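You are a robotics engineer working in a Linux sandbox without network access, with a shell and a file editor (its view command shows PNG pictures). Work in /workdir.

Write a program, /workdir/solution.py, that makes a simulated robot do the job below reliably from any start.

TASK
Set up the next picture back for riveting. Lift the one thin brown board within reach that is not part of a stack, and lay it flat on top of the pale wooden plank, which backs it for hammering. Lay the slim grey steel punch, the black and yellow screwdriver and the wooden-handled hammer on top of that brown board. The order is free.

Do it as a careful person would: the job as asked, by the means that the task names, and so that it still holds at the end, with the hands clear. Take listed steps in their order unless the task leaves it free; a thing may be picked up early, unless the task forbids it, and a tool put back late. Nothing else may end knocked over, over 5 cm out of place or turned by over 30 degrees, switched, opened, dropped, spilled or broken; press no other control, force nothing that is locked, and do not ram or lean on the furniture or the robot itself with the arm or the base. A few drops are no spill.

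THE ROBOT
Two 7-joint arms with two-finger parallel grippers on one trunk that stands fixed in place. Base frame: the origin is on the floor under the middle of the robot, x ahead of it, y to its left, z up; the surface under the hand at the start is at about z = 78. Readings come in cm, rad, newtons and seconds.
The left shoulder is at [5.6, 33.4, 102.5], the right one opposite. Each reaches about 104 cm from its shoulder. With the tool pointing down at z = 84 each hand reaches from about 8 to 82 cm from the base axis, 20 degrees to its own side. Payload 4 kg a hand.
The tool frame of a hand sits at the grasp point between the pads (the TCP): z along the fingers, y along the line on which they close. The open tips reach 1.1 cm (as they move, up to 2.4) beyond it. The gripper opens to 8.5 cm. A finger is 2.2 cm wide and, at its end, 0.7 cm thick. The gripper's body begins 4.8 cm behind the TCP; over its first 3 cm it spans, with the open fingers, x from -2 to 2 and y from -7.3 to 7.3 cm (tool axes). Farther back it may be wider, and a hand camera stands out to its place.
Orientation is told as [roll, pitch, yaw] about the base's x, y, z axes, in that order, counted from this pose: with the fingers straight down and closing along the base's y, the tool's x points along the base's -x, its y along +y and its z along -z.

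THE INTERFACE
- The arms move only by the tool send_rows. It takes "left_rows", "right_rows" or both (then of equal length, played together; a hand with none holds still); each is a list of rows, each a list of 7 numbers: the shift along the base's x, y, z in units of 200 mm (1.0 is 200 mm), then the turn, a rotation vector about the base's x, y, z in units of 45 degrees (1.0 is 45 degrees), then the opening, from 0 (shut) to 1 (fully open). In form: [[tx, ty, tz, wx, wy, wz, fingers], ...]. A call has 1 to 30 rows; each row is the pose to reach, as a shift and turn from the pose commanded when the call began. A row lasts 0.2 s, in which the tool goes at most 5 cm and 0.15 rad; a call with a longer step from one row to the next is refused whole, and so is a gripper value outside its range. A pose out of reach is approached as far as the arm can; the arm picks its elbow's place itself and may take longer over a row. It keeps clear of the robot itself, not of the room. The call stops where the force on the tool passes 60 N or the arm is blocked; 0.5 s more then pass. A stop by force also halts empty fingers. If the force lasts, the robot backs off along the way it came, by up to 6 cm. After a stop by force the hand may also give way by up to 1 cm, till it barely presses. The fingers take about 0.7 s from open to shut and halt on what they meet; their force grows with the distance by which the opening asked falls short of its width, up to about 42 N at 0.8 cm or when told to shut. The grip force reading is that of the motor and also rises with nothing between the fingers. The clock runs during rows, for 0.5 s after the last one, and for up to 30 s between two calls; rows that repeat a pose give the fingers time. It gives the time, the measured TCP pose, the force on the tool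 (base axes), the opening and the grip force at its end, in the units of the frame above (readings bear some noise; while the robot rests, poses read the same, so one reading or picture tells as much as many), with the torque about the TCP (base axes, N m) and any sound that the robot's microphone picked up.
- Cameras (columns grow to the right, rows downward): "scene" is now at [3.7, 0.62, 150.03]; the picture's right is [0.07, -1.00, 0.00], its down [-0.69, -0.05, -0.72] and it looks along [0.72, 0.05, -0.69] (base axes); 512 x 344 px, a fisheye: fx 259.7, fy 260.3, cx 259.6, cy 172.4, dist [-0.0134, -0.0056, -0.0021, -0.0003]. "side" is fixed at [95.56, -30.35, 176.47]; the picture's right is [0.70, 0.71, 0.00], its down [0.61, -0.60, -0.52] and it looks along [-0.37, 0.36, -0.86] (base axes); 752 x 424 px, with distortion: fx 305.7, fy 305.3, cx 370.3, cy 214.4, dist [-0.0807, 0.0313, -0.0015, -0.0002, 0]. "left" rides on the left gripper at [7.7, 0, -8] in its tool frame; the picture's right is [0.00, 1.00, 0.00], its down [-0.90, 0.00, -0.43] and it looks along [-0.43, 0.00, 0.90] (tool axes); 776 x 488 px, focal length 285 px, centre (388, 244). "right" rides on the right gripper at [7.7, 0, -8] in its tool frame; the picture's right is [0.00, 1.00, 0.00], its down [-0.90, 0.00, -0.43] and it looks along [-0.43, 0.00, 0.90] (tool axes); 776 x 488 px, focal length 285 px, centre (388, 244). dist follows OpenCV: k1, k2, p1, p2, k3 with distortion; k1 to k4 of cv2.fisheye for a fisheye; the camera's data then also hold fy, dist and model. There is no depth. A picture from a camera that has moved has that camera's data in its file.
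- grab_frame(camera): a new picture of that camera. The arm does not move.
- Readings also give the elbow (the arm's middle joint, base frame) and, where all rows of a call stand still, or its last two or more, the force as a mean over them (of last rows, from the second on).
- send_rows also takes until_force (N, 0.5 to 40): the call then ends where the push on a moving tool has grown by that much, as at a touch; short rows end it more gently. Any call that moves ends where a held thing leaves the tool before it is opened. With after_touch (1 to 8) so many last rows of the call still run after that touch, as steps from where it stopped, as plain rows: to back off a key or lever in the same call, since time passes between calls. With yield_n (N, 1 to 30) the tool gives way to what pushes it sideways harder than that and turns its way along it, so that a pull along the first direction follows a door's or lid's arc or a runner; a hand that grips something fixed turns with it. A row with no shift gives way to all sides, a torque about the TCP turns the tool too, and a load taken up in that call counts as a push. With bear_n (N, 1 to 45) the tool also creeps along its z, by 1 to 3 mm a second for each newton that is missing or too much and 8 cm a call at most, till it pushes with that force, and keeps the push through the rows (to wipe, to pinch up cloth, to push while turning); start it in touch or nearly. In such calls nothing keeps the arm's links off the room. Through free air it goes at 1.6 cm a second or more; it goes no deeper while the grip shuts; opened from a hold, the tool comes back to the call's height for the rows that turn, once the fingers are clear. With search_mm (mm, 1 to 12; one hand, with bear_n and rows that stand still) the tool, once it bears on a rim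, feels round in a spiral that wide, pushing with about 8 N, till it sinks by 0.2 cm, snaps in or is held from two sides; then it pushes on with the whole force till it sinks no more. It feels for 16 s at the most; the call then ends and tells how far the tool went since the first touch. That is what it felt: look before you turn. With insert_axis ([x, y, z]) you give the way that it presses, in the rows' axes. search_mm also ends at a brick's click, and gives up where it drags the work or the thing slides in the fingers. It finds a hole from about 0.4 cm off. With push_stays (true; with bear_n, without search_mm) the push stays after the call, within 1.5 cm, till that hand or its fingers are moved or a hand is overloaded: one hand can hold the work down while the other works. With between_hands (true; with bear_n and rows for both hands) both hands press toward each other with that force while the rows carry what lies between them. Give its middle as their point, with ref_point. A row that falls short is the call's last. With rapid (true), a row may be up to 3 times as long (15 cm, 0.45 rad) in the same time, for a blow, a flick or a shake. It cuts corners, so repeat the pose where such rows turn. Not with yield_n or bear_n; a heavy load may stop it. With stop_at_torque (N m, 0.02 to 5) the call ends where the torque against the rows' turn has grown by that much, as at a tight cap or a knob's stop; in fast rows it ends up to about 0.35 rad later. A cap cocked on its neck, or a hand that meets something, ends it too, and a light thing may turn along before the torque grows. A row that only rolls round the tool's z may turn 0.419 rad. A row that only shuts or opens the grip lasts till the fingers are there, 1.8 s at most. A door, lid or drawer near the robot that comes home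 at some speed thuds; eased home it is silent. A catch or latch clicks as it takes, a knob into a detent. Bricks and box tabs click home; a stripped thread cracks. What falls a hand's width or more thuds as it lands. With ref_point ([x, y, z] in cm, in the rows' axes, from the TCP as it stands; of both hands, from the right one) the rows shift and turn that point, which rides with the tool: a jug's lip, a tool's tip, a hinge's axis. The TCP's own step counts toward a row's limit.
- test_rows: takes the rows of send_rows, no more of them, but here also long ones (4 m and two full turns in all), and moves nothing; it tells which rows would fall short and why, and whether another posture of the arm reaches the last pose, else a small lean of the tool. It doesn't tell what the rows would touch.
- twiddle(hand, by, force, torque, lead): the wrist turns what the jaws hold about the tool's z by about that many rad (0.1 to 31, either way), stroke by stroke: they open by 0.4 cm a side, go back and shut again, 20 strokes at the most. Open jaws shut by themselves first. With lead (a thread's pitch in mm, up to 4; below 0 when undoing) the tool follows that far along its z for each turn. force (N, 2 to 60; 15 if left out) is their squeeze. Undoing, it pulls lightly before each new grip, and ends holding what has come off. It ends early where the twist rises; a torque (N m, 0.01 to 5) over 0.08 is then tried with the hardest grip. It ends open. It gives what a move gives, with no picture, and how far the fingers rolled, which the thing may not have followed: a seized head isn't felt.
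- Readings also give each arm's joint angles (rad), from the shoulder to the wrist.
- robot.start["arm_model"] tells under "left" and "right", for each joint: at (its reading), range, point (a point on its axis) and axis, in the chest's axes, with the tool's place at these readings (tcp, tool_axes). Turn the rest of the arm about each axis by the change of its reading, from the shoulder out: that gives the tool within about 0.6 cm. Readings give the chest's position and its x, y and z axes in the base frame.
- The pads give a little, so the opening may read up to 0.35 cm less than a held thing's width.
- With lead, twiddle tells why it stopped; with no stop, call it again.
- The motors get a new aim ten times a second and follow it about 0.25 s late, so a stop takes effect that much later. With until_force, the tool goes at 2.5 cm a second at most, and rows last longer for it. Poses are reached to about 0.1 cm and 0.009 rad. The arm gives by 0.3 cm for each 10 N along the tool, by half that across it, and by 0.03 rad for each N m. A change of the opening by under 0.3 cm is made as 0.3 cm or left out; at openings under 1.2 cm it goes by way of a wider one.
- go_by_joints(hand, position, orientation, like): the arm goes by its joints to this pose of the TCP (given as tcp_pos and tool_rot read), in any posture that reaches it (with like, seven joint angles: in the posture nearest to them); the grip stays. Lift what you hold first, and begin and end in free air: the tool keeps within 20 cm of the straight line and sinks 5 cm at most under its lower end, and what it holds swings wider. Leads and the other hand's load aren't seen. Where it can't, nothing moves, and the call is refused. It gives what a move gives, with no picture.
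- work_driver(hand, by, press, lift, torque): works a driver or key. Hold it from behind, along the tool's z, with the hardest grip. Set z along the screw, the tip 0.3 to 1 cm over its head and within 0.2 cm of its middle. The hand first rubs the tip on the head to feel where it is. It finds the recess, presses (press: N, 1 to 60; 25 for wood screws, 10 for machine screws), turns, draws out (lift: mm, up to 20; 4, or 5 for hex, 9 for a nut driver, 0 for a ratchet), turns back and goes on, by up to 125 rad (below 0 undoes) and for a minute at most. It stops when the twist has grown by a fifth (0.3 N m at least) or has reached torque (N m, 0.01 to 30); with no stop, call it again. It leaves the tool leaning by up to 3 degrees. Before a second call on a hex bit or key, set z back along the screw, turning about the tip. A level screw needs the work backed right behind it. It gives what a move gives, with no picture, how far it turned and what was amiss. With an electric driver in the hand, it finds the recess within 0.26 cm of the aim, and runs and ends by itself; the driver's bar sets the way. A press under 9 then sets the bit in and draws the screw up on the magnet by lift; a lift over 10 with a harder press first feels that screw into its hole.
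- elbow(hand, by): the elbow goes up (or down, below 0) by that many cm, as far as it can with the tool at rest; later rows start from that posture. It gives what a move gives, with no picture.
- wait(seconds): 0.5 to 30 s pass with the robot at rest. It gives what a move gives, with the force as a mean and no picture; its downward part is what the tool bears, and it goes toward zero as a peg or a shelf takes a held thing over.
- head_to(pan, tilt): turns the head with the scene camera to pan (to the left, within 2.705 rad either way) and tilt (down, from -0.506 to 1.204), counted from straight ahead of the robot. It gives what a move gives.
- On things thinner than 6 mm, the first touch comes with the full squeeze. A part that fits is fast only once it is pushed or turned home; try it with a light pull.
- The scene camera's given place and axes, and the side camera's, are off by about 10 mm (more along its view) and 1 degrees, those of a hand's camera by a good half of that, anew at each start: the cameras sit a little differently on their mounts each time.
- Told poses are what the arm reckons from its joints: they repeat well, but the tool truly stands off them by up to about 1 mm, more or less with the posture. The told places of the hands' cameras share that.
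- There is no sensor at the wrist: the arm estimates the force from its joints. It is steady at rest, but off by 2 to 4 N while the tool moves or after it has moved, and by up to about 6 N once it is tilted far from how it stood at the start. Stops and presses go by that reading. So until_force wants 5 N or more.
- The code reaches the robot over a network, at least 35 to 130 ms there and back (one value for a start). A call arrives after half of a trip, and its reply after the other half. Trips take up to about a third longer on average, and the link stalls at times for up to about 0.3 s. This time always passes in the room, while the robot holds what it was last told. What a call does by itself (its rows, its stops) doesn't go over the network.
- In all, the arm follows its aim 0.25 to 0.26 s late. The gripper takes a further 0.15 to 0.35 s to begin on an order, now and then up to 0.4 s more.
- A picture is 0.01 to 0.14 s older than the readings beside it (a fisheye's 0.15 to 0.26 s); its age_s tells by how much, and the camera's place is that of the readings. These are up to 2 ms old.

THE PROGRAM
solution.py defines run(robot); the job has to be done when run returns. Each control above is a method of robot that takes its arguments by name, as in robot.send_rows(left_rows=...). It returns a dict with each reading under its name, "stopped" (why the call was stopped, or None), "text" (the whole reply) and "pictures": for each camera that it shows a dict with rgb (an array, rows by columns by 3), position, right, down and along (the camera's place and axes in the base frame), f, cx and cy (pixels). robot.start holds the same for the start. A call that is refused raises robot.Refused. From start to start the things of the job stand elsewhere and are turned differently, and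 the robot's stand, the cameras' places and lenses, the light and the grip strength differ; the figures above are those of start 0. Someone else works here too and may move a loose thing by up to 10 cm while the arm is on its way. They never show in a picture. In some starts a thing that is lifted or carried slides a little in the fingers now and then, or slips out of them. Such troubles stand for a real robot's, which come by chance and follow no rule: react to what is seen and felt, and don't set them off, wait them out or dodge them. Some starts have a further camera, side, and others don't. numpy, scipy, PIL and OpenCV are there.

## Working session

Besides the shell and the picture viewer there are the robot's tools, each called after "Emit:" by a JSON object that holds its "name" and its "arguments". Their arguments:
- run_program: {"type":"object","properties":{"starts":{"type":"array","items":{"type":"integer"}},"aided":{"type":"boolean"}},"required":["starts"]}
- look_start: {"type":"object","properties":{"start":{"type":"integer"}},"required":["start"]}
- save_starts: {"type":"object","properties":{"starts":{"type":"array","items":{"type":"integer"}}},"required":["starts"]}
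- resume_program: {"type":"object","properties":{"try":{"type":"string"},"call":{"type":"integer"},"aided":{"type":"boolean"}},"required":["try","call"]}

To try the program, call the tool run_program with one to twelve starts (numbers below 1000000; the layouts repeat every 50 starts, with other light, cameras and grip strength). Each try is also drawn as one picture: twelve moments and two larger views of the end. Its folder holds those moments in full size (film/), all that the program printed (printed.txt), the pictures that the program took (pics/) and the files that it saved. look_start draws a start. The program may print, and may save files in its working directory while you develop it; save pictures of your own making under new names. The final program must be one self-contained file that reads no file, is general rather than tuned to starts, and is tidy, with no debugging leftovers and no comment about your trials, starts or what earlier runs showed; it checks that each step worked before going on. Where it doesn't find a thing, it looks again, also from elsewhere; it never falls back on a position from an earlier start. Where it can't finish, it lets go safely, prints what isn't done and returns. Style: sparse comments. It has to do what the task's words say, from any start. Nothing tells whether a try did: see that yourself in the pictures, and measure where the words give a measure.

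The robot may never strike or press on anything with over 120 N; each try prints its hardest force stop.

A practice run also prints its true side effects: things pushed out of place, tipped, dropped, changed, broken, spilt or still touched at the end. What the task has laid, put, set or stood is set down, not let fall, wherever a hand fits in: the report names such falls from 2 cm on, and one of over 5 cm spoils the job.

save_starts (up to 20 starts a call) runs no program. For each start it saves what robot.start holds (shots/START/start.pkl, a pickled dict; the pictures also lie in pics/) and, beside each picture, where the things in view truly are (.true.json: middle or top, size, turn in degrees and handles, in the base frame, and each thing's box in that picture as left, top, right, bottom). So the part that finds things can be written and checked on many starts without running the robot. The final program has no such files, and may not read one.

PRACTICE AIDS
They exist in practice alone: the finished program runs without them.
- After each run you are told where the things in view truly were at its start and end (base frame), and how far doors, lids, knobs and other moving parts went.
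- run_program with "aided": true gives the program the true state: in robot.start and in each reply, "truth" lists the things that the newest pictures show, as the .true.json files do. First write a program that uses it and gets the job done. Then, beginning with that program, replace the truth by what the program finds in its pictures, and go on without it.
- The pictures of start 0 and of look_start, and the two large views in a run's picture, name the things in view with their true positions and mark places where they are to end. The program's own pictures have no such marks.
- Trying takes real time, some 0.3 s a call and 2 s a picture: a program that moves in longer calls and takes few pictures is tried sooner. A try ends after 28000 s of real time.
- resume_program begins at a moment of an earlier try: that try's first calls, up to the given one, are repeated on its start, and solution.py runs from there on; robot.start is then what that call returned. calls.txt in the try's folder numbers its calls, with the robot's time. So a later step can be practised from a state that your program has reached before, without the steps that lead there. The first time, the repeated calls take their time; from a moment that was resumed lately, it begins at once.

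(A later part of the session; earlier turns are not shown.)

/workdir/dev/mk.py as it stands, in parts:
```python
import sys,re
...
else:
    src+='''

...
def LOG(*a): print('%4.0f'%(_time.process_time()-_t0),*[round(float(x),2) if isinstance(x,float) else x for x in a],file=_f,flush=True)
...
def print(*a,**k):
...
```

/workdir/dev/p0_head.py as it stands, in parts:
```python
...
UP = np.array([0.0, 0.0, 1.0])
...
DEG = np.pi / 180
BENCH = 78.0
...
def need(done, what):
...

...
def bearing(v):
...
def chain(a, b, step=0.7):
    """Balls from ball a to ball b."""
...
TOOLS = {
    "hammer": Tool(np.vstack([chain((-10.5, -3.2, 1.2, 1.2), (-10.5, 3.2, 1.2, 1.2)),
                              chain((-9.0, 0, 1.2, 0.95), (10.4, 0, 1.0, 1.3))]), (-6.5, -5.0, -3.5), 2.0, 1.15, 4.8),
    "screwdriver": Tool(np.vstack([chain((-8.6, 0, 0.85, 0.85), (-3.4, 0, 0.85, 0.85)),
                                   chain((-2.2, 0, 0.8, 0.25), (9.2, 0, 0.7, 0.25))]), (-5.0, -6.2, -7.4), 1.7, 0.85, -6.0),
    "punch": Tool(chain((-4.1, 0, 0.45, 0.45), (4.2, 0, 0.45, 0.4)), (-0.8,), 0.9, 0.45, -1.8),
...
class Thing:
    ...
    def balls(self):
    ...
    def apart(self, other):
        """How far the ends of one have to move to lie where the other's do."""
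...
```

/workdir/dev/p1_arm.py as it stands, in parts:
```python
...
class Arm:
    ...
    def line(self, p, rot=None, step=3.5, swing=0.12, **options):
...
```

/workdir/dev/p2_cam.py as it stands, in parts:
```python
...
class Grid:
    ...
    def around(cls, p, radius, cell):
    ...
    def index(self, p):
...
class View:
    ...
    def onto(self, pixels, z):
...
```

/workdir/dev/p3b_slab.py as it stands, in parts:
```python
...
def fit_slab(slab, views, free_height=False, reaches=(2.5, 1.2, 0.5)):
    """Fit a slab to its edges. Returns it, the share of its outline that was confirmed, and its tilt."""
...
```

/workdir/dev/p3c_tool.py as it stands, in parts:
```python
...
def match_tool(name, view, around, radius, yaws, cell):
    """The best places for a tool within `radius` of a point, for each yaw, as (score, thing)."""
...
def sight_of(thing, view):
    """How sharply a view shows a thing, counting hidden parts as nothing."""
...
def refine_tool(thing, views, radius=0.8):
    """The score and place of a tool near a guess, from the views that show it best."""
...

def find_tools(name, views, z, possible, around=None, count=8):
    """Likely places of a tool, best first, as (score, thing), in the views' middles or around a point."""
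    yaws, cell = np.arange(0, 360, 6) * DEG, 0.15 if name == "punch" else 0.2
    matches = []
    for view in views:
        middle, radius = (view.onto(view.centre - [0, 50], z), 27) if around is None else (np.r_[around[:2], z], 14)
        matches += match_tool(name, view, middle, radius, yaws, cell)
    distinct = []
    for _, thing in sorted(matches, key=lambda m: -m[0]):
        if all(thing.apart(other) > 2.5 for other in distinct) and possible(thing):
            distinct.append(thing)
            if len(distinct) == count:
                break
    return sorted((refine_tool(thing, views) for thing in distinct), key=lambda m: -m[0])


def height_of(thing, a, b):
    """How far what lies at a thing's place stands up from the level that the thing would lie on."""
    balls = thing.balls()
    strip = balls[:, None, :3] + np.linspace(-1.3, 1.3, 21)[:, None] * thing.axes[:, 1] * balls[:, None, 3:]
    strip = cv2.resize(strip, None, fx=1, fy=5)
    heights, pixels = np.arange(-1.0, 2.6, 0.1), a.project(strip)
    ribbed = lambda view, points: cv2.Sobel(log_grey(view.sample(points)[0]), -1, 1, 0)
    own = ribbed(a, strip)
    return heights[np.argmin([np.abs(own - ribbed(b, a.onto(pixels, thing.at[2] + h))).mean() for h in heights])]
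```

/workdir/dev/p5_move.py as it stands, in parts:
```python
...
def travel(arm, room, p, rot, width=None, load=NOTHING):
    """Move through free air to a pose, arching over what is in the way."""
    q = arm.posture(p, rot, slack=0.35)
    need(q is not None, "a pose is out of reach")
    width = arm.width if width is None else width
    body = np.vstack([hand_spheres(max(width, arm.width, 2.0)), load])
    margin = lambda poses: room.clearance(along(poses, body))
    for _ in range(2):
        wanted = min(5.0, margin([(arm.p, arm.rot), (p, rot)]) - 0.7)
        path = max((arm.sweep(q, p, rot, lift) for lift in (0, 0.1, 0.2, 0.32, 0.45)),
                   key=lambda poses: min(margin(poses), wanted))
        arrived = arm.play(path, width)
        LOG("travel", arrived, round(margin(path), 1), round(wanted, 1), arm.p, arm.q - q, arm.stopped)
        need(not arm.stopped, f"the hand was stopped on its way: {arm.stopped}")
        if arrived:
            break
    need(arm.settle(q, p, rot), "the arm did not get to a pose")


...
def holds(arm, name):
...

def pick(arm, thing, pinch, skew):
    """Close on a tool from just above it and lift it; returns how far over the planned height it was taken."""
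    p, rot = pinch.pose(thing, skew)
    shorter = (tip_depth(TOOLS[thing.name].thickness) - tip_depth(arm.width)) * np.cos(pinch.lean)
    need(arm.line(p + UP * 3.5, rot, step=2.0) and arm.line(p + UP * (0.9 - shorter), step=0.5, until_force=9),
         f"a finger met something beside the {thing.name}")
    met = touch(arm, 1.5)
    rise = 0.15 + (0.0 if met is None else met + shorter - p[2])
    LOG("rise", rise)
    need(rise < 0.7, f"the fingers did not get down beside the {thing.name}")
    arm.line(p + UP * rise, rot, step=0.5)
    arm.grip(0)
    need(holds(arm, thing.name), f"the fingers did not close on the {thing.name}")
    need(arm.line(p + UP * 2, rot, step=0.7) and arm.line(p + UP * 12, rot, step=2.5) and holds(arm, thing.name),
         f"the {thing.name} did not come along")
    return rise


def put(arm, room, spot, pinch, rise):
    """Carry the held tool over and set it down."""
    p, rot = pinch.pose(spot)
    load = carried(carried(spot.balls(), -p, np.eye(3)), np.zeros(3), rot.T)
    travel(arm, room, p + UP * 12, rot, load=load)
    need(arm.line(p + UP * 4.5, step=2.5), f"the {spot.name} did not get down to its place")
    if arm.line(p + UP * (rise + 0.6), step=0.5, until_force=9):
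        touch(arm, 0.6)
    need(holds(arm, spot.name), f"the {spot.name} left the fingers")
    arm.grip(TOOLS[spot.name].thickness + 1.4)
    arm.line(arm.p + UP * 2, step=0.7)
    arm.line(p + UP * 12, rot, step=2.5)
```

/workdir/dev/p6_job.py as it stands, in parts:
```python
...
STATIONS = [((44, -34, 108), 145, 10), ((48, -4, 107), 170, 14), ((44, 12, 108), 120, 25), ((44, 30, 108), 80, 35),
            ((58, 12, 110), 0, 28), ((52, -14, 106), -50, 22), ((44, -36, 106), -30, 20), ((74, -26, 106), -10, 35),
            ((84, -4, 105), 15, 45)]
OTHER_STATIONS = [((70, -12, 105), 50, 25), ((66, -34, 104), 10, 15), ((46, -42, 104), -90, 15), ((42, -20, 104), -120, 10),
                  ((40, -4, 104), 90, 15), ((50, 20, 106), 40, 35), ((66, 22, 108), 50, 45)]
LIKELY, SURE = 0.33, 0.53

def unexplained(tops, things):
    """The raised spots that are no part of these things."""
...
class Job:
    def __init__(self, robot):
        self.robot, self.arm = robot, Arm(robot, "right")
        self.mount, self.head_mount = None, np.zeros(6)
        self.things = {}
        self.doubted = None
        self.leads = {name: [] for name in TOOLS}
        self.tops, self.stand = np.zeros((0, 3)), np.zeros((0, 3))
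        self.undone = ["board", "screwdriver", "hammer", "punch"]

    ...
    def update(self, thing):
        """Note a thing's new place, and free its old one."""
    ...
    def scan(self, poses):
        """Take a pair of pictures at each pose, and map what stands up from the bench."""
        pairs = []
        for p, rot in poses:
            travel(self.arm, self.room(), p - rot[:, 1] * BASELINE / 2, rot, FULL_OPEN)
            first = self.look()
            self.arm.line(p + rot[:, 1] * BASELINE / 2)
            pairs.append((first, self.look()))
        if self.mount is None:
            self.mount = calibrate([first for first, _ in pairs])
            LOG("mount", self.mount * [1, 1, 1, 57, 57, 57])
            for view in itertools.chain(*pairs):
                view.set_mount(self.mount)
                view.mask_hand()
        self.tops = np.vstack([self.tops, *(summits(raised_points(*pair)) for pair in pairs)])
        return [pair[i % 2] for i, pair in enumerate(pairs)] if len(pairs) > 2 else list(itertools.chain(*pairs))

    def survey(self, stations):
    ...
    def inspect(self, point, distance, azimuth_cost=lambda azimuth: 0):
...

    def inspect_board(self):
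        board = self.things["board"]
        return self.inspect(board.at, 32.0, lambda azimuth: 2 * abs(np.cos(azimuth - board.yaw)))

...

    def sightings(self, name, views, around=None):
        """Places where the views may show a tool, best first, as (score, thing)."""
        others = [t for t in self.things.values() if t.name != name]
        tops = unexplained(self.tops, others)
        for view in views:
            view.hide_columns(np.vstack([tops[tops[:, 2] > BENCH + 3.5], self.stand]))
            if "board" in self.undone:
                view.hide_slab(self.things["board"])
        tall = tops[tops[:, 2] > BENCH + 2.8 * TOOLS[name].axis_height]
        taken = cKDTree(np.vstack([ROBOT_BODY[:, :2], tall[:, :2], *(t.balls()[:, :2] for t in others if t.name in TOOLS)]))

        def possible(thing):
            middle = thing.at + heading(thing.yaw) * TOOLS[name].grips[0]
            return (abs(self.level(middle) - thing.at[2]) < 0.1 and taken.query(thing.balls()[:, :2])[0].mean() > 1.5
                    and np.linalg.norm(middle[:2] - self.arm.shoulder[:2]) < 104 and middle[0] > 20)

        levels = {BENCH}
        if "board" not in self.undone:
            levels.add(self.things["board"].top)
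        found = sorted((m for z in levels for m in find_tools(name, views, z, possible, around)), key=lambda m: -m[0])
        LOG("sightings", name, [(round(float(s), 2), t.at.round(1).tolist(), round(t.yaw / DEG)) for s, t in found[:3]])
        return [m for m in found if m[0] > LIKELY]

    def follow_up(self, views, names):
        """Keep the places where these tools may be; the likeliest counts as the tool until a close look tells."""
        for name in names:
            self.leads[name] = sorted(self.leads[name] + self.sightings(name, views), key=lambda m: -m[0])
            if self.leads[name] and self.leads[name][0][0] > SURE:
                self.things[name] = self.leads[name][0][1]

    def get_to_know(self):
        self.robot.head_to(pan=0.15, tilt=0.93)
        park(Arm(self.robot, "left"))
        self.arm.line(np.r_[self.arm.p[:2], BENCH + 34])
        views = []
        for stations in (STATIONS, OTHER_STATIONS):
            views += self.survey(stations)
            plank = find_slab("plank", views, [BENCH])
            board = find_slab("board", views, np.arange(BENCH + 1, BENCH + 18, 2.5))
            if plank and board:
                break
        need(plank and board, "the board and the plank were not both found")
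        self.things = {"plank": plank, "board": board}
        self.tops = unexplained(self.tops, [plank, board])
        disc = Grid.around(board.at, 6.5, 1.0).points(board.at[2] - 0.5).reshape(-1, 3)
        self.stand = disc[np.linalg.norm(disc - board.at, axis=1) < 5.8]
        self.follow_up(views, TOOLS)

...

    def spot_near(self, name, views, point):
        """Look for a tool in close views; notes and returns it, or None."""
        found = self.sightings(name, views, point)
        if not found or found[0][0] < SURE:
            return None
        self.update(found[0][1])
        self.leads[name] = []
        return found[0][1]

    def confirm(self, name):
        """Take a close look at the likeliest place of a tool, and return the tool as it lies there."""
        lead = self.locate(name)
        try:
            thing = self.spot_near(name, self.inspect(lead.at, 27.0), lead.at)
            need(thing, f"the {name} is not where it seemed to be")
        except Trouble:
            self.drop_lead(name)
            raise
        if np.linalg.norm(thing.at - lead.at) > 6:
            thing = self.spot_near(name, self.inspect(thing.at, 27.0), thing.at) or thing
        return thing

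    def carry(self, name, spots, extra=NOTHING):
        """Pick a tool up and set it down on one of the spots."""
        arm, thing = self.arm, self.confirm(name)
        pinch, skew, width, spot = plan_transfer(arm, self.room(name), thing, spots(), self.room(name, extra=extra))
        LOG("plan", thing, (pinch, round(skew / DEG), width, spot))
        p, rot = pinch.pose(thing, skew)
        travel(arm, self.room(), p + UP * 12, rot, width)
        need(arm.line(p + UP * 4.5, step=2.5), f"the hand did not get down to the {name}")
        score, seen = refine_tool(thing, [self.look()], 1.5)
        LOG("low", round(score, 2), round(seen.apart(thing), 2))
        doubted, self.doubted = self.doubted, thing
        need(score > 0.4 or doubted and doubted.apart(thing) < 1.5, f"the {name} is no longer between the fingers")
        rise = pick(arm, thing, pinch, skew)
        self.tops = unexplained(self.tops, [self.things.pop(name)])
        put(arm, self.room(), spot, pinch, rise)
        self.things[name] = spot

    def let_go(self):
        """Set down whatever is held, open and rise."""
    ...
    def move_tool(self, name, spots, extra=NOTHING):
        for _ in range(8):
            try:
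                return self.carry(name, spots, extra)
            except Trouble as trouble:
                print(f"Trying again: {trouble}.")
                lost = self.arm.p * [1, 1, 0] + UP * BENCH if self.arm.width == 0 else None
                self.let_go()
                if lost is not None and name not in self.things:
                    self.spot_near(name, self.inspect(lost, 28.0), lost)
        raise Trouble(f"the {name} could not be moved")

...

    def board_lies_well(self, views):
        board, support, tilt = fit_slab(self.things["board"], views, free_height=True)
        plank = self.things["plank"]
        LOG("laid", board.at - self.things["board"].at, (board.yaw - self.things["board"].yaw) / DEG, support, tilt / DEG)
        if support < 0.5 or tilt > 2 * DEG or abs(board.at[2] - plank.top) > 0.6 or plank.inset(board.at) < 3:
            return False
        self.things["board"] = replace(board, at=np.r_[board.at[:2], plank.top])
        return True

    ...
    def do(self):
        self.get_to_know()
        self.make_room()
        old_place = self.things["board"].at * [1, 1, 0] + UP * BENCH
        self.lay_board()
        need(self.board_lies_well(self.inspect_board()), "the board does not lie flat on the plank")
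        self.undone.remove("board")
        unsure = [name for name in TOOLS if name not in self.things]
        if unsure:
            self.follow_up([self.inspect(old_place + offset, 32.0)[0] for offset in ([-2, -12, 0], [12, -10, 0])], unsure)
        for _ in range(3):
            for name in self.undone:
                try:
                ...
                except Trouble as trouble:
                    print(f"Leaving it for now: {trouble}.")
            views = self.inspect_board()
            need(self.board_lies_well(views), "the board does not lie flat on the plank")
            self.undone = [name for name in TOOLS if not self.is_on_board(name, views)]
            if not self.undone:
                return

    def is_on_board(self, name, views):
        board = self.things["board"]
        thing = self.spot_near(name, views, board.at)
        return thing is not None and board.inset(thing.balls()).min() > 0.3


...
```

View /workdir/dev/a.png

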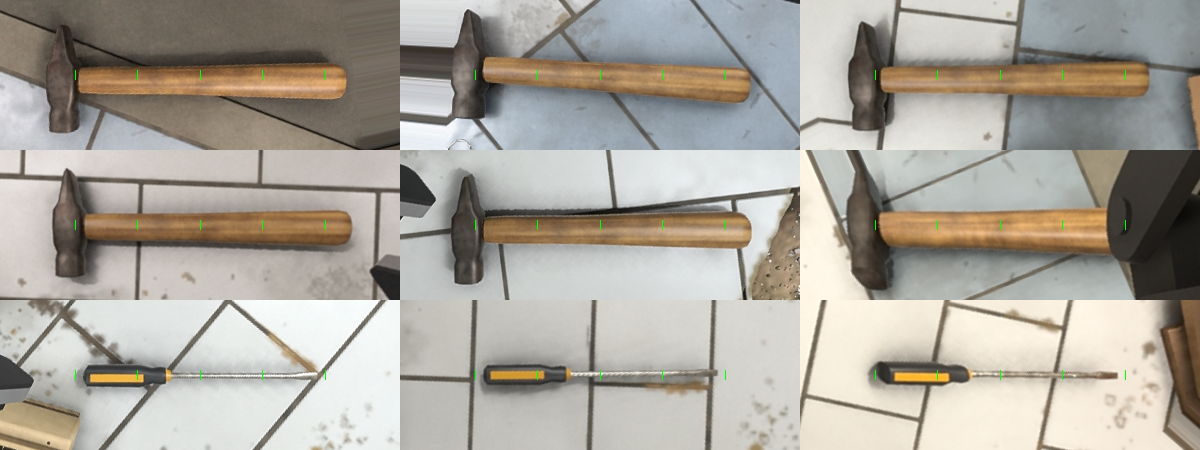

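```bash
cd /workdir/dev && python - <<'EOF'
s=open('p3c_tool.py').read()
a=s.index('def find_tools('); b=s.index('def height_of(')
s=s[:a]+s[b:]+'''

def relief(thing, pairs):
    """A bonus if something stands up there about as high as the tool would, else a penalty."""
    a, b = max(pairs, key=lambda pair: min(sight_of(thing, view) for view in pair)
               * (0.3 + abs(np.sin(bearing(pair[1].eye - pair[0].eye) - thing.yaw))))
    height, expected = height_of(thing, a, b), TOOLS[thing.name].axis_height
    miss = max(0.7 * expected - height, height - 2 * expected - 0.2)
    return 0.08 - 0.3 * np.clip(miss / 0.3, 0, 1)


def find_tools(name, pairs, z, possible, around=None, count=10):
    """Likely places of a tool, as (score, thing), in the middles of the pairs of views or around a point."""
    yaws, cell = np.arange(0, 360, 6) * DEG, 0.15 if name == "punch" else 0.2
    views = list(pairs[0]) if len(pairs) == 1 else [pair[i % 2] for i, pair in enumerate(pairs)]
    matches = []
    for view in views:
        middle, radius = (view.onto(view.centre - [0, 50], z), 27) if around is None else (np.r_[around[:2], z], 14)
        matches += match_tool(name, view, middle, radius, yaws, cell)
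    distinct = []
    for _, thing in sorted(matches, key=lambda m: -m[0]):
        if all(thing.apart(other) > (2.5 if around is None else 1.3) for other in distinct) and possible(thing):
            distinct.append(thing)
            if len(distinct) == count:
                break
    return [(score + relief(thing, pairs), thing) for score, thing in (refine_tool(t, views) for t in distinct)]
'''
open('p3c_tool.py','w').write(s)

s=open('p5_move.py').read()
s=s.replace('wanted = min(5.0, margin','wanted = min(3.0 if len(load) else 5.0, margin').replace('(0, 0.1, 0.2, 0.32, 0.45)','(0, 0.05, 0.1, 0.15, 0.22, 0.32, 0.45)')
s=s.replace('''arm.line(p + UP * 12, rot, step=2.5) and holds(arm, thing.name),''','''arm.line(p + UP * 6.5, rot, step=1.5) and holds(arm, thing.name),''')
s=s.replace('''    travel(arm, room, p + UP * 12, rot, load=load)
    need(arm.line(p + UP * 4.5, step=2.5), f"the {spot.name} did not get down to its place")
    if arm.line(p + UP * (rise + 0.6), step=0.5, until_force=9):''','''    travel(arm, room, p + UP * 5, rot, load=load)
    if arm.line(p + UP * (rise + 0.6), step=0.5, until_force=9):''')
s=s.replace('''    need(holds(arm, spot.name), f"the {spot.name} left''','''    LOG("down", arm.at[0][2] - p[2] - rise, arm.stopped)
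    need(holds(arm, spot.name), f"the {spot.name} left''')
open('p5_move.py','w').write(s)

s=open('p6_job.py').read()
s=s.replace('''        return [pair[i % 2] for i, pair in enumerate(pairs)] if len(pairs) > 2 else list(itertools.chain(*pairs))
''','''        return pairs
''')
s=s.replace('def sightings(self, name, views, around=None):','def sightings(self, name, pairs, around=None):').replace('''        for view in views:
            view.hide_columns''','''        for view in itertools.chain(*pairs):
            view.hide_columns''')
s=s.replace('''        found = sorted((m for z in levels for m in find_tools(name, views, z, possible, around)), key=lambda m: -m[0])
''','''        found = sorted(((score - 0.08 * sum(t.name == name and t.apart(thing) < 4 for t in self.failures), thing)
                        for z in levels for score, thing in find_tools(name, pairs, z, possible, around)), key=lambda m: -m[0])
''')
s=s.replace('def follow_up(self, views, names):','def follow_up(self, pairs, names):').replace('self.sightings(name, views), key','self.sightings(name, pairs), key')
s=s.replace('''        views = []
        for stations in (STATIONS, OTHER_STATIONS):
            views += self.survey(stations)
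''','''        pairs = []
        for stations in (STATIONS, OTHER_STATIONS):
            pairs += self.survey(stations)
            views = [pair[i % 2] for i, pair in enumerate(pairs)]
''').replace('self.follow_up(views, TOOLS)','self.follow_up(pairs, TOOLS)')
s=s.replace('def spot_near(self, name, views, point):','def spot_near(self, name, pairs, point):').replace('found = self.sightings(name, views, point)','found = self.sightings(name, pairs, point)')
s=s.replace('''        self.update(found[0][1])
        self.leads[name] = []
''','''        self.update(found[0][1])
''')
s=s.replace('self.inspect(lead.at, 27.0), lead.at)','self.inspect_tool(lead), lead.at)').replace('self.inspect(thing.at, 27.0), thing.at)','self.inspect_tool(thing), thing.at)')
s=s.replace('''    def inspect_board(self):''','''    def inspect_tool(self, thing):
        length = np.ptp(TOOLS[thing.name].balls[:, 0])
        return self.inspect(thing.at, 20 + 0.6 * length, lambda azimuth: 2 * max(0, 0.7 - abs(np.cos(azimuth - thing.yaw))))

    def inspect_board(self):''')
s=s.replace('''        self.doubted = None
''','''        self.failures = []
''')
s=s.replace('''        arm, thing = self.arm, self.confirm(name)
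''','''        arm, thing = self.arm, self.confirm(name)
        doubted = any(t.name == name and t.apart(thing) < 1.5 for t in self.failures)
        self.failures.append(thing)
''').replace('''        doubted, self.doubted = self.doubted, thing
        need(score > 0.4 or doubted and doubted.apart(thing) < 1.5,''','''        need(score > 0.4 or doubted and score > 0.2,''')
s=s.replace('''        rise = pick(arm, thing, pinch, skew)
        self.tops = unexplained(self.tops, [self.things.pop(name)])
        put(''','''        rise = grasp(arm, thing, pinch, skew)
        self.failures.pop()
        self.leads[name] = []
        self.tops = unexplained(self.tops, [self.things.pop(name)])
        put(''')
s=s.replace('''                lost = self.arm.p * [1, 1, 0] + UP * BENCH if self.arm.width == 0 else None
                self.let_go()
                if lost is not None and name not in self.things:
                    self.spot_near(name, self.inspect(lost, 28.0), lost)
''','''                LOG("at", self.arm.p, self.arm.gap, self.arm.stopped)
                dropped, below = self.arm.width == 0 and name not in self.things, np.r_[self.arm.p[:2], BENCH]
                self.let_go()
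                if dropped:
                    self.follow_up(self.inspect(below, 32.0), [name])
''')
s=s.replace('''    def board_lies_well(self, views):
        board, support, tilt = fit_slab(self.things["board"], views,''','''    def board_lies_well(self, pairs):
        board, support, tilt = fit_slab(self.things["board"], pairs[0],''')
s=s.replace('self.inspect(old_place + offset, 32.0)[0] for','self.inspect(old_place + offset, 32.0)[0] for')
s=s.replace('views = self.inspect_board()','pairs = self.inspect_board()').replace('self.board_lies_well(views)','self.board_lies_well(pairs)').replace('self.is_on_board(name, views)','self.is_on_board(name, pairs)')
s=s.replace('def is_on_board(self, name, views):','def is_on_board(self, name, pairs):').replace('self.spot_near(name, views, board.at)','self.spot_near(name, pairs, board.at)')
s=s.replace("LIKELY, SURE = 0.33, 0.53","LIKELY, SURE = 0.35, 0.6")
open('p6_job.py','w').write(s)

s=open('p5_move.py').read()
s=s.replace('''def pick(arm, thing, pinch, skew):
    """Close on a tool from just above it and lift it;''','''def grasp(arm, thing, pinch, skew):
    """Close on a tool from just above it;''')
a=s.index('    need(arm.line(p + UP * 2, rot, step=0.7) and'); b=s.index('    return rise')
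s=s[:a]+s[b:]
s=s.replace('''    """Carry the held tool over and set it down."""
''','''    """Lift the grasped tool, carry it over and set it down."""
    need(arm.line(arm.p + UP * 2, step=0.7) and arm.line(arm.p + UP * 4.5, step=1.5) and holds(arm, spot.name),
         f"the {spot.name} did not come along")
''')
s=s.replace('''need(not arm.stopped, f"the hand was stopped on its way: {arm.stopped}")''','''need(not arm.stopped, "the hand was stopped on its way")''')
open('p5_move.py','w').write(s)
EOF
python mk.py
cat > sm.sh <<'EOF'
#!/bin/bash
# compact per-start summary of a run
for d in $(ls -d /workdir/runs/$1_start* | sort -t t -k4 -n); do python3 - $d <<'PY'
import sys,re
d=sys.argv[1]; L=open(d+'/log.txt').read().splitlines(); o=[]
for l in L:
    w=l.split()
    if len(w)<2: continue
    if w[1]=='sightings':
        sc=re.findall(r'\((-?[\d.]+), \[(.*?),(.*?),',l)
        if sc:
            p=[float(x) for x in sc[0][1:]]; r=[s[0] for s in sc[1:] if abs(float(s[1])-p[0])+abs(float(s[2])-p[1])>5]
            o.append(w[2][0]+sc[0][0][1:]+('/'+r[0][1:] if r else ''))
        else: o.append(w[2][0]+'-')
    elif w[1]=='low': o.append('low'+w[2][1:])
    elif w[1]=='down' and abs(float(w[2]))>0.15: o.append('DOWN'+w[2])
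    elif w[1]=='at': o.append('z'+re.search(r'([\d.]+) *\]',l).group(1))
    elif w[1]=='travel' and (w[2]!='True' or float(w[3])<1.0): o.append('TR(%s %s)'%(w[2][0],w[3]))
    elif w[1:3]==['board','costs']: o.append('cost%s/%s'%(w[3],w[4]))
    elif w[1]=='held' or w[1]=='laid':
        v=[float(x) for x in re.search(r'\[(.*?)\]',l).group(1).split()]
        if max(map(abs,v))>0.7 or abs(float(w[-3]))>2 or float(w[-2])<0.7: o.append(' '.join(w[1:]).upper())
    elif w[0]=='>>>>' and w[1]!='The': o.append('<'+' '.join(w[3:])[-22:]+'>')
print(d.split('start')[1]+':',' '.join(o))
PY
done
EOF
chmod +x sm.sh
```

```text
(no output)
```

Emit:
{"name": "run_program", "arguments": {"starts": [1,3,5,12,13,18,20,21]}}

```text
start 1: the program ran to its end; ended at 302 s after 201 calls; force stops 0; side effects: none; picture: runs/012_start1/film.png
truly, at the start (base frame, cm): work board middle [72.0, 18.0, 87.4], turned -90.0 degrees; scrap plank middle [40.8, 15.4, 78.6], turned 63.0 degrees; nail punch middle [50.3, -44.6, 78.5], turned 12.0 degrees; screwdriver middle [100.9, -11.2, 78.9], turned 28.0 degrees; hammer middle [74.3, -17.6, 79.2], turned 36.0 degrees; hand cleaner tub middle [72.0, 18.0, 82.5], turned -90.0 degrees
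truly, at the end (base frame, cm): work board middle [40.7, 15.5, 79.3], turned -77.0 degrees; scrap plank middle [40.8, 15.4, 78.6], turned 63.0 degrees; nail punch middle [42.7, 14.9, 80.0], turned -77.0 degrees; screwdriver middle [46.5, 18.4, 80.3], turned 103.0 degrees; hammer middle [35.9, 14.3, 80.7], turned 104.0 degrees; paint brush middle [39.0, 75.0, 78.8], turned -82.0 degrees; hand cleaner tub middle [72.0, 18.0, 82.5], turned -90.0 degrees; glue bottle middle [39.0, 91.0, 86.7], turned -80.0 degrees
truly, parts that move: picture hanger ring turns from 0 (shut) to 100 (open) degrees: -2.9 at the start, -2.9 to 29.5 on the way, 29.5 at the end; picture hanger ring turns from 0 (shut) to 100 (open) degrees: -2.9 at the start, -2.9 to -2.9 on the way, -2.9 at the end; picture hanger ring turns from 0 (shut) to 100 (open) degrees: 29.5 at the start, 29.5 to 29.5 on the way, 29.5 at the end; picture hanger ring turns from 0 (shut) to 100 (open) degrees: 26.7 at the start, 26.7 to 26.7 on the way, 26.7 at the end; picture hanger ring turns from 0 (shut) to 100 (open) degrees: 5.9 at the start, 5.9 to 5.9 on the way, 5.9 at the end; picture hanger ring turns from 0 (shut) to 100 (open) degrees: -6.9 at the start, -6.9 to -6.9 on the way, -6.9 at the end; picture hanger ring turns from 0 (shut) to 100 (open) degrees: 10.4 at the start, 10.4 to 10.4 on the way, 10.4 at the end; picture hanger ring turns from 0 (shut) to 100 (open) degrees: 26.6 at the start, 26.6 to 26.6 on the way, 26.6 at the end
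Trying again: the hammer is no longer between the fingers.
The board and the three tools are in place.

start 3: the program ran to its end; ended at 381 s after 252 calls; force stops 0; side effects: none; picture: runs/012_start3/film.png
truly, at the start (base frame, cm): work board middle [77.0, 23.0, 87.4], turned -90.0 degrees; scrap plank middle [51.7, 32.3, 78.6], turned 87.0 degrees; nail punch middle [42.5, -9.3, 78.5], turned 131.0 degrees; screwdriver middle [91.0, 0.2, 78.9], turned 67.0 degrees; hammer middle [66.9, -8.8, 79.2], turned 76.0 degrees; hand cleaner tub middle [77.0, 23.0, 82.5], turned -90.0 degrees
truly, at the end (base frame, cm): work board middle [52.3, 28.5, 79.3], turned -97.0 degrees; scrap plank middle [51.7, 32.3, 78.6], turned 87.0 degrees; nail punch middle [54.2, 29.9, 80.0], turned 82.0 degrees; screwdriver middle [58.6, 29.3, 80.3], turned 83.0 degrees; hammer middle [47.8, 32.9, 80.7], turned 83.0 degrees; lid middle [77.0, 23.0, 86.8], turned -90.0 degrees; hand cleaner tub middle [77.0, 23.0, 82.5], turned -90.0 degrees; paint brush middle [44.0, 80.0, 78.8], turned -82.0 degrees
truly, parts that move: picture hanger ring turns from 0 (shut) to 100 (open) degrees: -2.9 at the start, -2.9 to -2.9 on the way, -2.9 at the end; picture hanger ring turns from 0 (shut) to 100 (open) degrees: -2.9 at the start, -2.9 to -2.9 on the way, -2.9 at the end; picture hanger ring turns from 0 (shut) to 100 (open) degrees: 26.7 at the start, 26.7 to 26.7 on the way, 26.7 at the end; picture hanger ring turns from 0 (shut) to 100 (open) degrees: 5.9 at the start, 5.9 to 5.9 on the way, 5.9 at the end; picture hanger ring turns from 0 (shut) to 100 (open) degrees: 29.5 at the start, 29.5 to 29.5 on the way, 29.5 at the end; picture hanger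 ring turns from 0 (shut) to 100 (open) degrees: 10.4 at the start, 10.4 to 10.4 on the way, 10.4 at the end; picture hanger ring turns from 0 (shut) to 100 (open) degrees: 26.6 at the start, 26.6 to 26.6 on the way, 26.6 at the end
Trying again: the hand was stopped on its way.
Trying again: the hammer is no longer between the fingers.
Trying again: the hammer did not come along.
The board and the three tools are in place.

start 5: the program ran to its end; ended at 289 s after 182 calls; force stops 0; side effects: none; picture: runs/012_start5/film.png
truly, at the start (base frame, cm): work board middle [67.0, 18.0, 87.4], turned -90.0 degrees; scrap plank middle [38.7, 16.6, 78.6], turned 73.0 degrees; nail punch middle [33.4, -43.9, 78.5], turned 63.0 degrees; screwdriver middle [88.0, -12.1, 78.9], turned 153.0 degrees; hammer middle [55.2, -37.9, 79.2], turned -157.0 degrees; hand cleaner tub middle [67.0, 18.0, 82.5], turned -90.0 degrees; picture hanger ring middle [67.1, -5.7, 78.1], turned to -2.9 degrees (shut 0.0, open 100.0); picture hanger middle [66.3, -4.3, 78.1], turned -150.0 degrees
truly, at the end (base frame, cm): work board middle [38.8, 16.6, 79.3], turned -83.0 degrees; scrap plank middle [38.7, 16.6, 78.6], turned 73.0 degrees; nail punch middle [40.7, 16.8, 80.0], turned 97.0 degrees; screwdriver middle [44.6, 17.2, 80.4], turned -85.0 degrees; hammer middle [34.0, 16.3, 80.7], turned 97.0 degrees; lid middle [67.0, 18.0, 86.8], turned -90.0 degrees; paint brush middle [34.0, 75.0, 78.8], turned -82.0 degrees; hand cleaner tub middle [67.0, 18.0, 82.5], turned -90.0 degrees; glue bottle middle [34.0, 91.0, 86.7], turned -80.0 degrees
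truly, parts that move: picture hanger ring turns from 0 (shut) to 100 (open) degrees: -2.9 at the start, -2.9 to -2.9 on the way, -2.9 at the end; picture hanger ring turns from 0 (shut) to 100 (open) degrees: 26.7 at the start, 26.7 to 26.7 on the way, 26.7 at the end; picture hanger ring turns from 0 (shut) to 100 (open) degrees: 29.5 at the start, 29.5 to 29.5 on the way, 29.5 at the end; picture hanger ring turns from 0 (shut) to 100 (open) degrees: 5.9 at the start, 5.9 to 5.9 on the way, 5.9 at the end; picture hanger ring turns from 0 (shut) to 100 (open) degrees: -6.9 at the start, -6.9 to -6.9 on the way, -6.9 at the end; picture hanger ring turns from 0 (shut) to 100 (open) degrees: -2.9 at the start, -2.9 to -2.9 on the way, -2.9 at the end; picture hanger ring turns from 0 (shut) to 100 (open) degrees: 10.4 at the start, 10.4 to 10.4 on the way, 10.4 at the end; picture hanger ring turns from 0 (shut) to 100 (open) degrees: 26.6 at the start, 26.6 to 26.6 on the way, 26.6 at the end
The board and the three tools are in place.

start 12: the program ran to its end; ended at 277 s after 178 calls; force stops 0; side effects: none; picture: runs/012_start12/film.png
truly, at the start (base frame, cm): work board middle [72.0, 23.0, 87.4], turned -90.0 degrees; scrap plank middle [39.1, 19.3, 78.6], turned -89.0 degrees; nail punch middle [65.7, -10.0, 78.5], turned 16.0 degrees; screwdriver middle [91.1, -18.7, 78.9], turned 65.0 degrees; hammer middle [71.6, -19.6, 79.2], turned -173.0 degrees; hand cleaner tub middle [72.0, 23.0, 82.5], turned -90.0 degrees; picture hanger ring middle [72.1, -0.7, 78.1], turned to -2.9 degrees (shut 0.0, open 100.0); picture hanger middle [71.3, 0.7, 78.1], turned -150.0 degrees; ink pad middle [64.0, 59.0, 78.8], turned -90.0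 degrees
truly, at the end (base frame, cm): work board middle [39.1, 19.4, 79.3], turned -90.0 degrees; scrap plank middle [39.1, 19.3, 78.6], turned -89.0 degrees; nail punch middle [40.7, 19.0, 80.0], turned 90.0 degrees; screwdriver middle [44.9, 19.3, 80.4], turned 92.0 degrees; hammer middle [34.4, 19.0, 80.7], turned -90.0 degrees; paint brush middle [39.0, 80.0, 78.8], turned -82.0 degrees; hand cleaner tub middle [72.0, 23.0, 82.5], turned -90.0 degrees
truly, parts that move: picture hanger ring turns from 0 (shut) to 100 (open) degrees: -2.9 at the start, -2.9 to -2.9 on the way, -2.9 at the end; picture hanger ring turns from 0 (shut) to 100 (open) degrees: 26.7 at the start, 26.6 to 26.7 on the way, 26.6 at the end; picture hanger ring turns from 0 (shut) to 100 (open) degrees: 29.5 at the start, 29.5 to 29.5 on the way, 29.5 at the end; picture hanger ring turns from 0 (shut) to 100 (open) degrees: 5.9 at the start, 5.9 to 5.9 on the way, 5.9 at the end; picture hanger ring turns from 0 (shut) to 100 (open) degrees: -2.9 at the start, -2.9 to -2.9 on the way, -2.9 at the end; picture hanger ring turns from 0 (shut) to 100 (open) degrees: 26.6 at the start, 26.6 to 26.6 on the way, 26.6 at the end; picture hanger ring turns from 0 (shut) to 100 (open) degrees: 18.8 at the start, 18.8 to 18.8 on the way, 18.8 at the end; picture hanger ring turns from 0 (shut) to 100 (open) degrees: -6.9 at the start, -6.9 to -6.6 on the way, -6.6 at the end
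The board and the three tools are in place.

start 13: the program ran to its end; ended at 298 s after 198 calls; force stops 0; side effects: none; picture: runs/012_start13/film.png
truly, at the start (base frame, cm): work board middle [72.0, 23.0, 87.4], turned -90.0 degrees; scrap plank middle [41.7, 29.7, 78.6], turned -69.0 degrees; nail punch middle [61.1, -10.7, 78.5], turned -25.0 degrees; screwdriver middle [57.1, -24.0, 78.9], turned 132.0 degrees; hammer middle [90.3, 0.8, 79.2], turned -15.0 degrees; paint brush middle [39.0, 80.0, 78.8], turned -82.0 degrees; picture hanger middle [71.3, 0.7, 78.1], turned -150.0 degrees; glue bottle middle [39.0, 96.0, 86.7], turned -80.0 degrees
truly, at the end (base frame, cm): work board middle [38.9, 28.7, 79.3], turned -70.0 degrees; scrap plank middle [41.7, 29.7, 78.6], turned -69.0 degrees; nail punch middle [40.5, 29.1, 80.0], turned 111.0 degrees; screwdriver middle [45.4, 29.1, 80.3], turned 110.0 degrees; hammer middle [34.2, 27.1, 80.7], turned 109.0 degrees; paint brush middle [39.0, 80.0, 78.8], turned -82.0 degrees
truly, parts that move: picture hanger ring turns from 0 (shut) to 100 (open) degrees: -2.9 at the start, -2.9 to 26.7 on the way, -2.9 at the end; picture hanger ring turns from 0 (shut) to 100 (open) degrees: 26.7 at the start, 26.7 to 26.7 on the way, 26.7 at the end; picture hanger ring turns from 0 (shut) to 100 (open) degrees: -6.9 at the start, -6.9 to -6.9 on the way, -6.9 at the end; picture hanger ring turns from 0 (shut) to 100 (open) degrees: 5.9 at the start, 5.9 to 5.9 on the way, 5.9 at the end; picture hanger ring turns from 0 (shut) to 100 (open) degrees: 29.5 at the start, 29.5 to 29.5 on the way, 29.5 at the end; picture hanger ring turns from 0 (shut) to 100 (open) degrees: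 -2.9 at the start, -2.9 to -2.9 on the way, -2.9 at the end; picture hanger ring turns from 0 (shut) to 100 (open) degrees: 26.6 at the start, 26.6 to 26.6 on the way, 26.6 at the end
Trying again: the punch is not where it seemed to be.
Trying again: the punch is not where it seemed to be.
The board and the three tools are in place.

start 18: the program ran to its end; ended at 305 s after 194 calls; force stops 0; side effects: none; picture: runs/012_start18/film.png
truly, at the start (base frame, cm): work board middle [72.0, 23.0, 87.4], turned -90.0 degrees; scrap plank middle [45.4, 25.7, 78.6], turned 83.0 degrees; nail punch middle [69.0, -24.4, 78.5], turned -79.0 degrees; screwdriver middle [94.2, -3.7, 78.9], turned 61.0 degrees; hammer middle [74.5, 10.3, 79.2], turned -4.0 degrees; hand cleaner tub middle [72.0, 23.0, 82.5], turned -90.0 degrees; ink pad middle [64.0, 59.0, 78.8], turned -90.0 degrees
truly, at the end (base frame, cm): work board middle [45.3, 25.9, 79.3], turned -98.0 degrees; scrap plank middle [45.4, 25.7, 78.6], turned 83.0 degrees; nail punch middle [47.1, 25.9, 80.0], turned 82.0 degrees; screwdriver middle [51.1, 25.1, 80.4], turned 83.0 degrees; hammer middle [40.5, 26.4, 80.7], turned 81.0 degrees; lid middle [72.0, 23.0, 86.8], turned -90.0 degrees; hand cleaner tub middle [72.0, 23.0, 82.5], turned -90.0 degrees; paint brush middle [39.0, 80.0, 78.8], turned -82.0 degrees; picture hanger middle [71.3, 0.7, 78.1], turned -150.0 degrees
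truly, parts that move: picture hanger ring turns from 0 (shut) to 100 (open) degrees: -2.9 at the start, -2.9 to -2.9 on the way, -2.9 at the end; picture hanger ring turns from 0 (shut) to 100 (open) degrees: 26.7 at the start, 26.7 to 26.7 on the way, 26.7 at the end; picture hanger ring turns from 0 (shut) to 100 (open) degrees: 29.5 at the start, 29.5 to 29.5 on the way, 29.5 at the end; picture hanger ring turns from 0 (shut) to 100 (open) degrees: 5.9 at the start, 5.9 to 5.9 on the way, 5.9 at the end; picture hanger ring turns from 0 (shut) to 100 (open) degrees: -6.9 at the start, -6.9 to -6.9 on the way, -6.9 at the end; picture hanger ring turns from 0 (shut) to 100 (open) degrees: -2.9 at the start, -2.9 to -2.9 on the way, -2.9 at the end; picture hanger ring turns from 0 (shut) to 100 (open) degrees: 26.6 at the start, 26.6 to 26.6 on the way, 26.6 at the end; picture hanger ring turns from 0 (shut) to 100 (open) degrees: 10.4 at the start, 10.4 to 10.4 on the way, 10.4 at the end
The board and the three tools are in place.

start 20: the program ran to its end; ended at 944 s after 659 calls; force stops 0; side effects: none; picture: runs/012_start20/film.png
truly, at the start (base frame, cm): work board middle [77.0, 18.0, 87.4], turned -90.0 degrees; scrap plank middle [50.5, -3.4, 78.6], turned -23.0 degrees; nail punch middle [38.4, -27.9, 78.5], turned 17.0 degrees; screwdriver middle [64.9, -37.4, 78.9], turned -128.0 degrees; hammer middle [95.1, -6.0, 79.2], turned 168.0 degrees; paint brush middle [44.0, 75.0, 78.8], turned -82.0 degrees; glue bottle middle [44.0, 91.0, 86.7], turned -80.0 degrees
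truly, at the end (base frame, cm): work board middle [50.4, -3.5, 79.3], turned -70.0 degrees; scrap plank middle [50.5, -3.4, 78.6], turned -23.0 degrees; nail punch middle [52.0, -2.8, 80.0], turned 110.0 degrees; screwdriver middle [56.0, -1.5, 80.4], turned 110.0 degrees; hammer middle [46.1, -5.3, 80.7], turned -70.0 degrees; picture hanger middle [76.3, -4.3, 78.1], turned -150.0 degrees; paint brush middle [44.0, 75.0, 78.8], turned -82.0 degrees; lid middle [77.0, 18.0, 86.8], turned -90.0 degrees; glue bottle middle [44.0, 91.0, 86.7], turned -80.0 degrees
truly, parts that move: picture hanger ring turns from 0 (shut) to 100 (open) degrees: -2.9 at the start, -2.9 to -2.9 on the way, -2.9 at the end; picture hanger ring turns from 0 (shut) to 100 (open) degrees: 26.7 at the start, 26.7 to 26.7 on the way, 26.7 at the end; picture hanger ring turns from 0 (shut) to 100 (open) degrees: 5.9 at the start, 5.9 to 5.9 on the way, 5.9 at the end; picture hanger ring turns from 0 (shut) to 100 (open) degrees: 29.5 at the start, 29.5 to 29.5 on the way, 29.5 at the end; picture hanger ring turns from 0 (shut) to 100 (open) degrees: -2.9 at the start, -2.9 to -2.9 on the way, -2.9 at the end; picture hanger ring turns from 0 (shut) to 100 (open) degrees: 10.4 at the start, 10.4 to 10.4 on the way, 10.4 at the end
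Trying again: the screwdriver is not where it seemed to be.
Trying again: the hand did not get down to the screwdriver.
Trying again: the screwdriver is not where it seemed to be.
Trying again: the screwdriver is not where it seemed to be.
Trying again: the screwdriver is not where it seemed to be.
Trying again: the screwdriver is not where it seemed to be.
Trying again: the screwdriver is not where it seemed to be.
Trying again: the screwdriver is not where it seemed to be.
Leaving it for now: the screwdriver could not be moved.
Trying again: the hammer did not come along.
Trying again: the hammer did not come along.
Trying again: the hammer did not come along.
Trying again: the hammer did not come along.
Trying again: the hammer did not come along.
Trying again: the hammer did not come along.
Trying again: the hammer did not come along.
Trying again: the hammer did not come along.
Leaving it for now: the hammer could not be moved.
Trying again: the hammer did not come along.
Trying again: the hammer did not come along.
Trying again: the hammer did not come along.
Trying again: the hammer did not come along.
Trying again: the hammer did not come along.
Trying again: the hammer did not come along.
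Trying again: the screwdriver is not where it seemed to be.
The board and the three tools are in place.

start 21: the program ran to its end; ended at 350 s after 227 calls; force stops 0; side effects: none; picture: runs/012_start21/film.png
truly, at the start (base frame, cm): work board middle [72.0, 23.0, 87.4], turned -90.0 degrees; scrap plank middle [46.3, 21.6, 78.6], turned -16.0 degrees; nail punch middle [58.3, -41.3, 78.5], turned -114.0 degrees; screwdriver middle [97.5, -1.2, 78.9], turned 84.0 degrees; hammer middle [54.5, -8.4, 79.2], turned -163.0 degrees; picture hanger middle [71.3, 0.7, 78.1], turned -150.0 degrees; hand cleaner tub middle [72.0, 23.0, 82.5], turned -90.0 degrees
truly, at the end (base frame, cm): work board middle [47.7, 23.4, 79.3], turned -103.0 degrees; scrap plank middle [46.3, 21.6, 78.6], turned -16.0 degrees; nail punch middle [49.0, 21.0, 80.0], turned 77.0 degrees; screwdriver middle [53.2, 19.6, 80.3], turned 77.0 degrees; hammer middle [42.7, 21.8, 80.7], turned -103.0 degrees; lid middle [72.0, 23.0, 86.8], turned -90.0 degrees; hand cleaner tub middle [72.0, 23.0, 82.5], turned -90.0 degrees; paint brush middle [39.0, 80.0, 78.8], turned -82.0 degrees
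truly, parts that move: picture hanger ring turns from 0 (shut) to 100 (open) degrees: -2.9 at the start, -2.9 to -2.9 on the way, -2.9 at the end; picture hanger ring turns from 0 (shut) to 100 (open) degrees: 26.7 at the start, 26.7 to 26.7 on the way, 26.7 at the end; picture hanger ring turns from 0 (shut) to 100 (open) degrees: -6.9 at the start, -6.9 to -6.9 on the way, -6.9 at the end; picture hanger ring turns from 0 (shut) to 100 (open) degrees: 29.5 at the start, 29.5 to 29.5 on the way, 29.5 at the end; picture hanger ring turns from 0 (shut) to 100 (open) degrees: 5.9 at the start, 5.9 to 5.9 on the way, 5.9 at the end; picture hanger ring turns from 0 (shut) to 100 (open) degrees: -2.9 at the start, -2.9 to -2.9 on the way, -2.9 at the end; picture hanger ring turns from 0 (shut) to 100 (open) degrees: 26.6 at the start, 26.6 to 26.6 on the way, 26.6 at the end
Trying again: the hammer is no longer between the fingers.
Trying again: the hammer did not come along.
The board and the three tools are in place.
```

```bash
cd /workdir/dev && ./sm.sh 012
```

```text
1: h.81 s.69/.57 p.75/.43 cost2.32/2.7 s.83/.49 low.57 h.8 low.18 <r between the fingers.> z84.93 h.65 h.81 low.54 p.75 low.62 h.9 s.84/.59 p.64/.48
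12: h.81/.52 s.8/.65 p.73/.46 cost0.59/0.59 s.82/.5 low.58 h.79/.52 low.54 p.84 low.63 h.89 s.87/.52 p.82
13: h.63/.52 s.79/.56 p.61/.53 cost0.16/2.78 s.79/.5 low.73 h.79/.58 low.57 p.58 <where it seemed to be.> z91.06 p.52 <where it seemed to be.> z93.23 p.64 low.49 h.9 s.83/.57 p.71
18: h.53/.51 s.78/.65 p.79/.64 cost0.57/0.57 h.8/.52 s.82/.58 low.57 h.8 low.5 p.84 low.72 h.89 s.87/.54 p.85
20: h.69/.5 s.6/.57 p.7/.37 cost1.93/2.53 s.56/.55 s.51/.45 <where it seemed to be.> z98.92 s.65 <wn to the screwdriver.> z83.59 s.57 <where it seemed to be.> z92.82 s.48 <where it seemed to be.> z92.82 s.53/.42 <where it seemed to be.> z92.82 s.59/.59 <where it seemed to be.> z92.82 s.51/.44 <where it seemed to be.> z96.5 s.44/.4 <where it seemed to be.> z98.92 <er could not be moved.> h.79 low.49 <er did not come along.> z80.93 h.78/.17 h.79 low.49 <er did not come along.> z80.89 h.79/.47 h.8 low.49 <er did not come along.> z80.89 h.81/.47 h.81/.41 low.5 <er did not come along.> z80.85 h.79 h.81 low.49 <er did not come along.> z80.84 h.81/.47 h.81/.42 low.5 <er did not come along.> z80.95 h.81/.47 h.81 low.49 <er did not come along.> z80.84 h.81/.47 h.81/.42 low.5 <er did not come along.> z81.27 h.8 <er could not be moved.> p.76 low.66 h.51/.31 s.53/.51 p.52 h.81 low.49 <er did not come along.> z83.8 h.75/.47 h.75 low.47 <er did not come along.> z80.82 h.77 h.79 low.49 <er did not come along.> z87.78 h.75/.47 h.75 low.47 <er did not come along.> z80.76 h.77 h.77 low.49 <er did not come along.> z84.94 h.76/.47 h.76 low.47 <er did not come along.> z80.81 h.77/.18 h.77 low.49 DOWN0.31 s.51/.45 <where it seemed to be.> z92.82 s.79/.59 low.7 p.86 low.77 h.89 s.83/.59 p.83
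21: h.76 s.81/.64 p.66/.65 cost2.15/2.62 HELD [ 0.86 -0.11 -0.12] -2.76 0.97 1.74 LAID [ 1.05 -0.16 0.08] -3.0 0.84 0.14 s.82/.55 low.59 DOWN0.46 h.75/.51 low.01 <r between the fingers.> z85.11 h.72/.54 h.7 low.48 <er did not come along.> z82.77 h.71/.57 h.69 low.49 DOWN0.32 p.84/.48 low.77 DOWN0.19 h.88 s.84/.51 p.85
3: h.74/.53 s.8/.48 p.82/.36 cost1.5/1.5 HELD [ 0.89 0.07 -0.25] -2.3 1.0 1.24 LAID [0.84 0.23 0.05] -2.99 0.92 0.11 s.83/.53 low.74 TR(F 5.0) <as stopped on its way.> z87.02 s.85/.56 s.85/.51 low.61 h.8/.49 low0.05 <r between the fingers.> z85.11 h.82 h.82 low.53 <er did not come along.> z86.92 h.67 h.82 low.53 DOWN0.23 p.83 low.74 h.87 s.77/.59 p.84
5: h.79/.51 s.77/.58 p.72/.4 cost2.07/2.49 s.85 low.59 h.81/.48 low.58 p.82 low.71 h.91 s.81/.59 p.83
```

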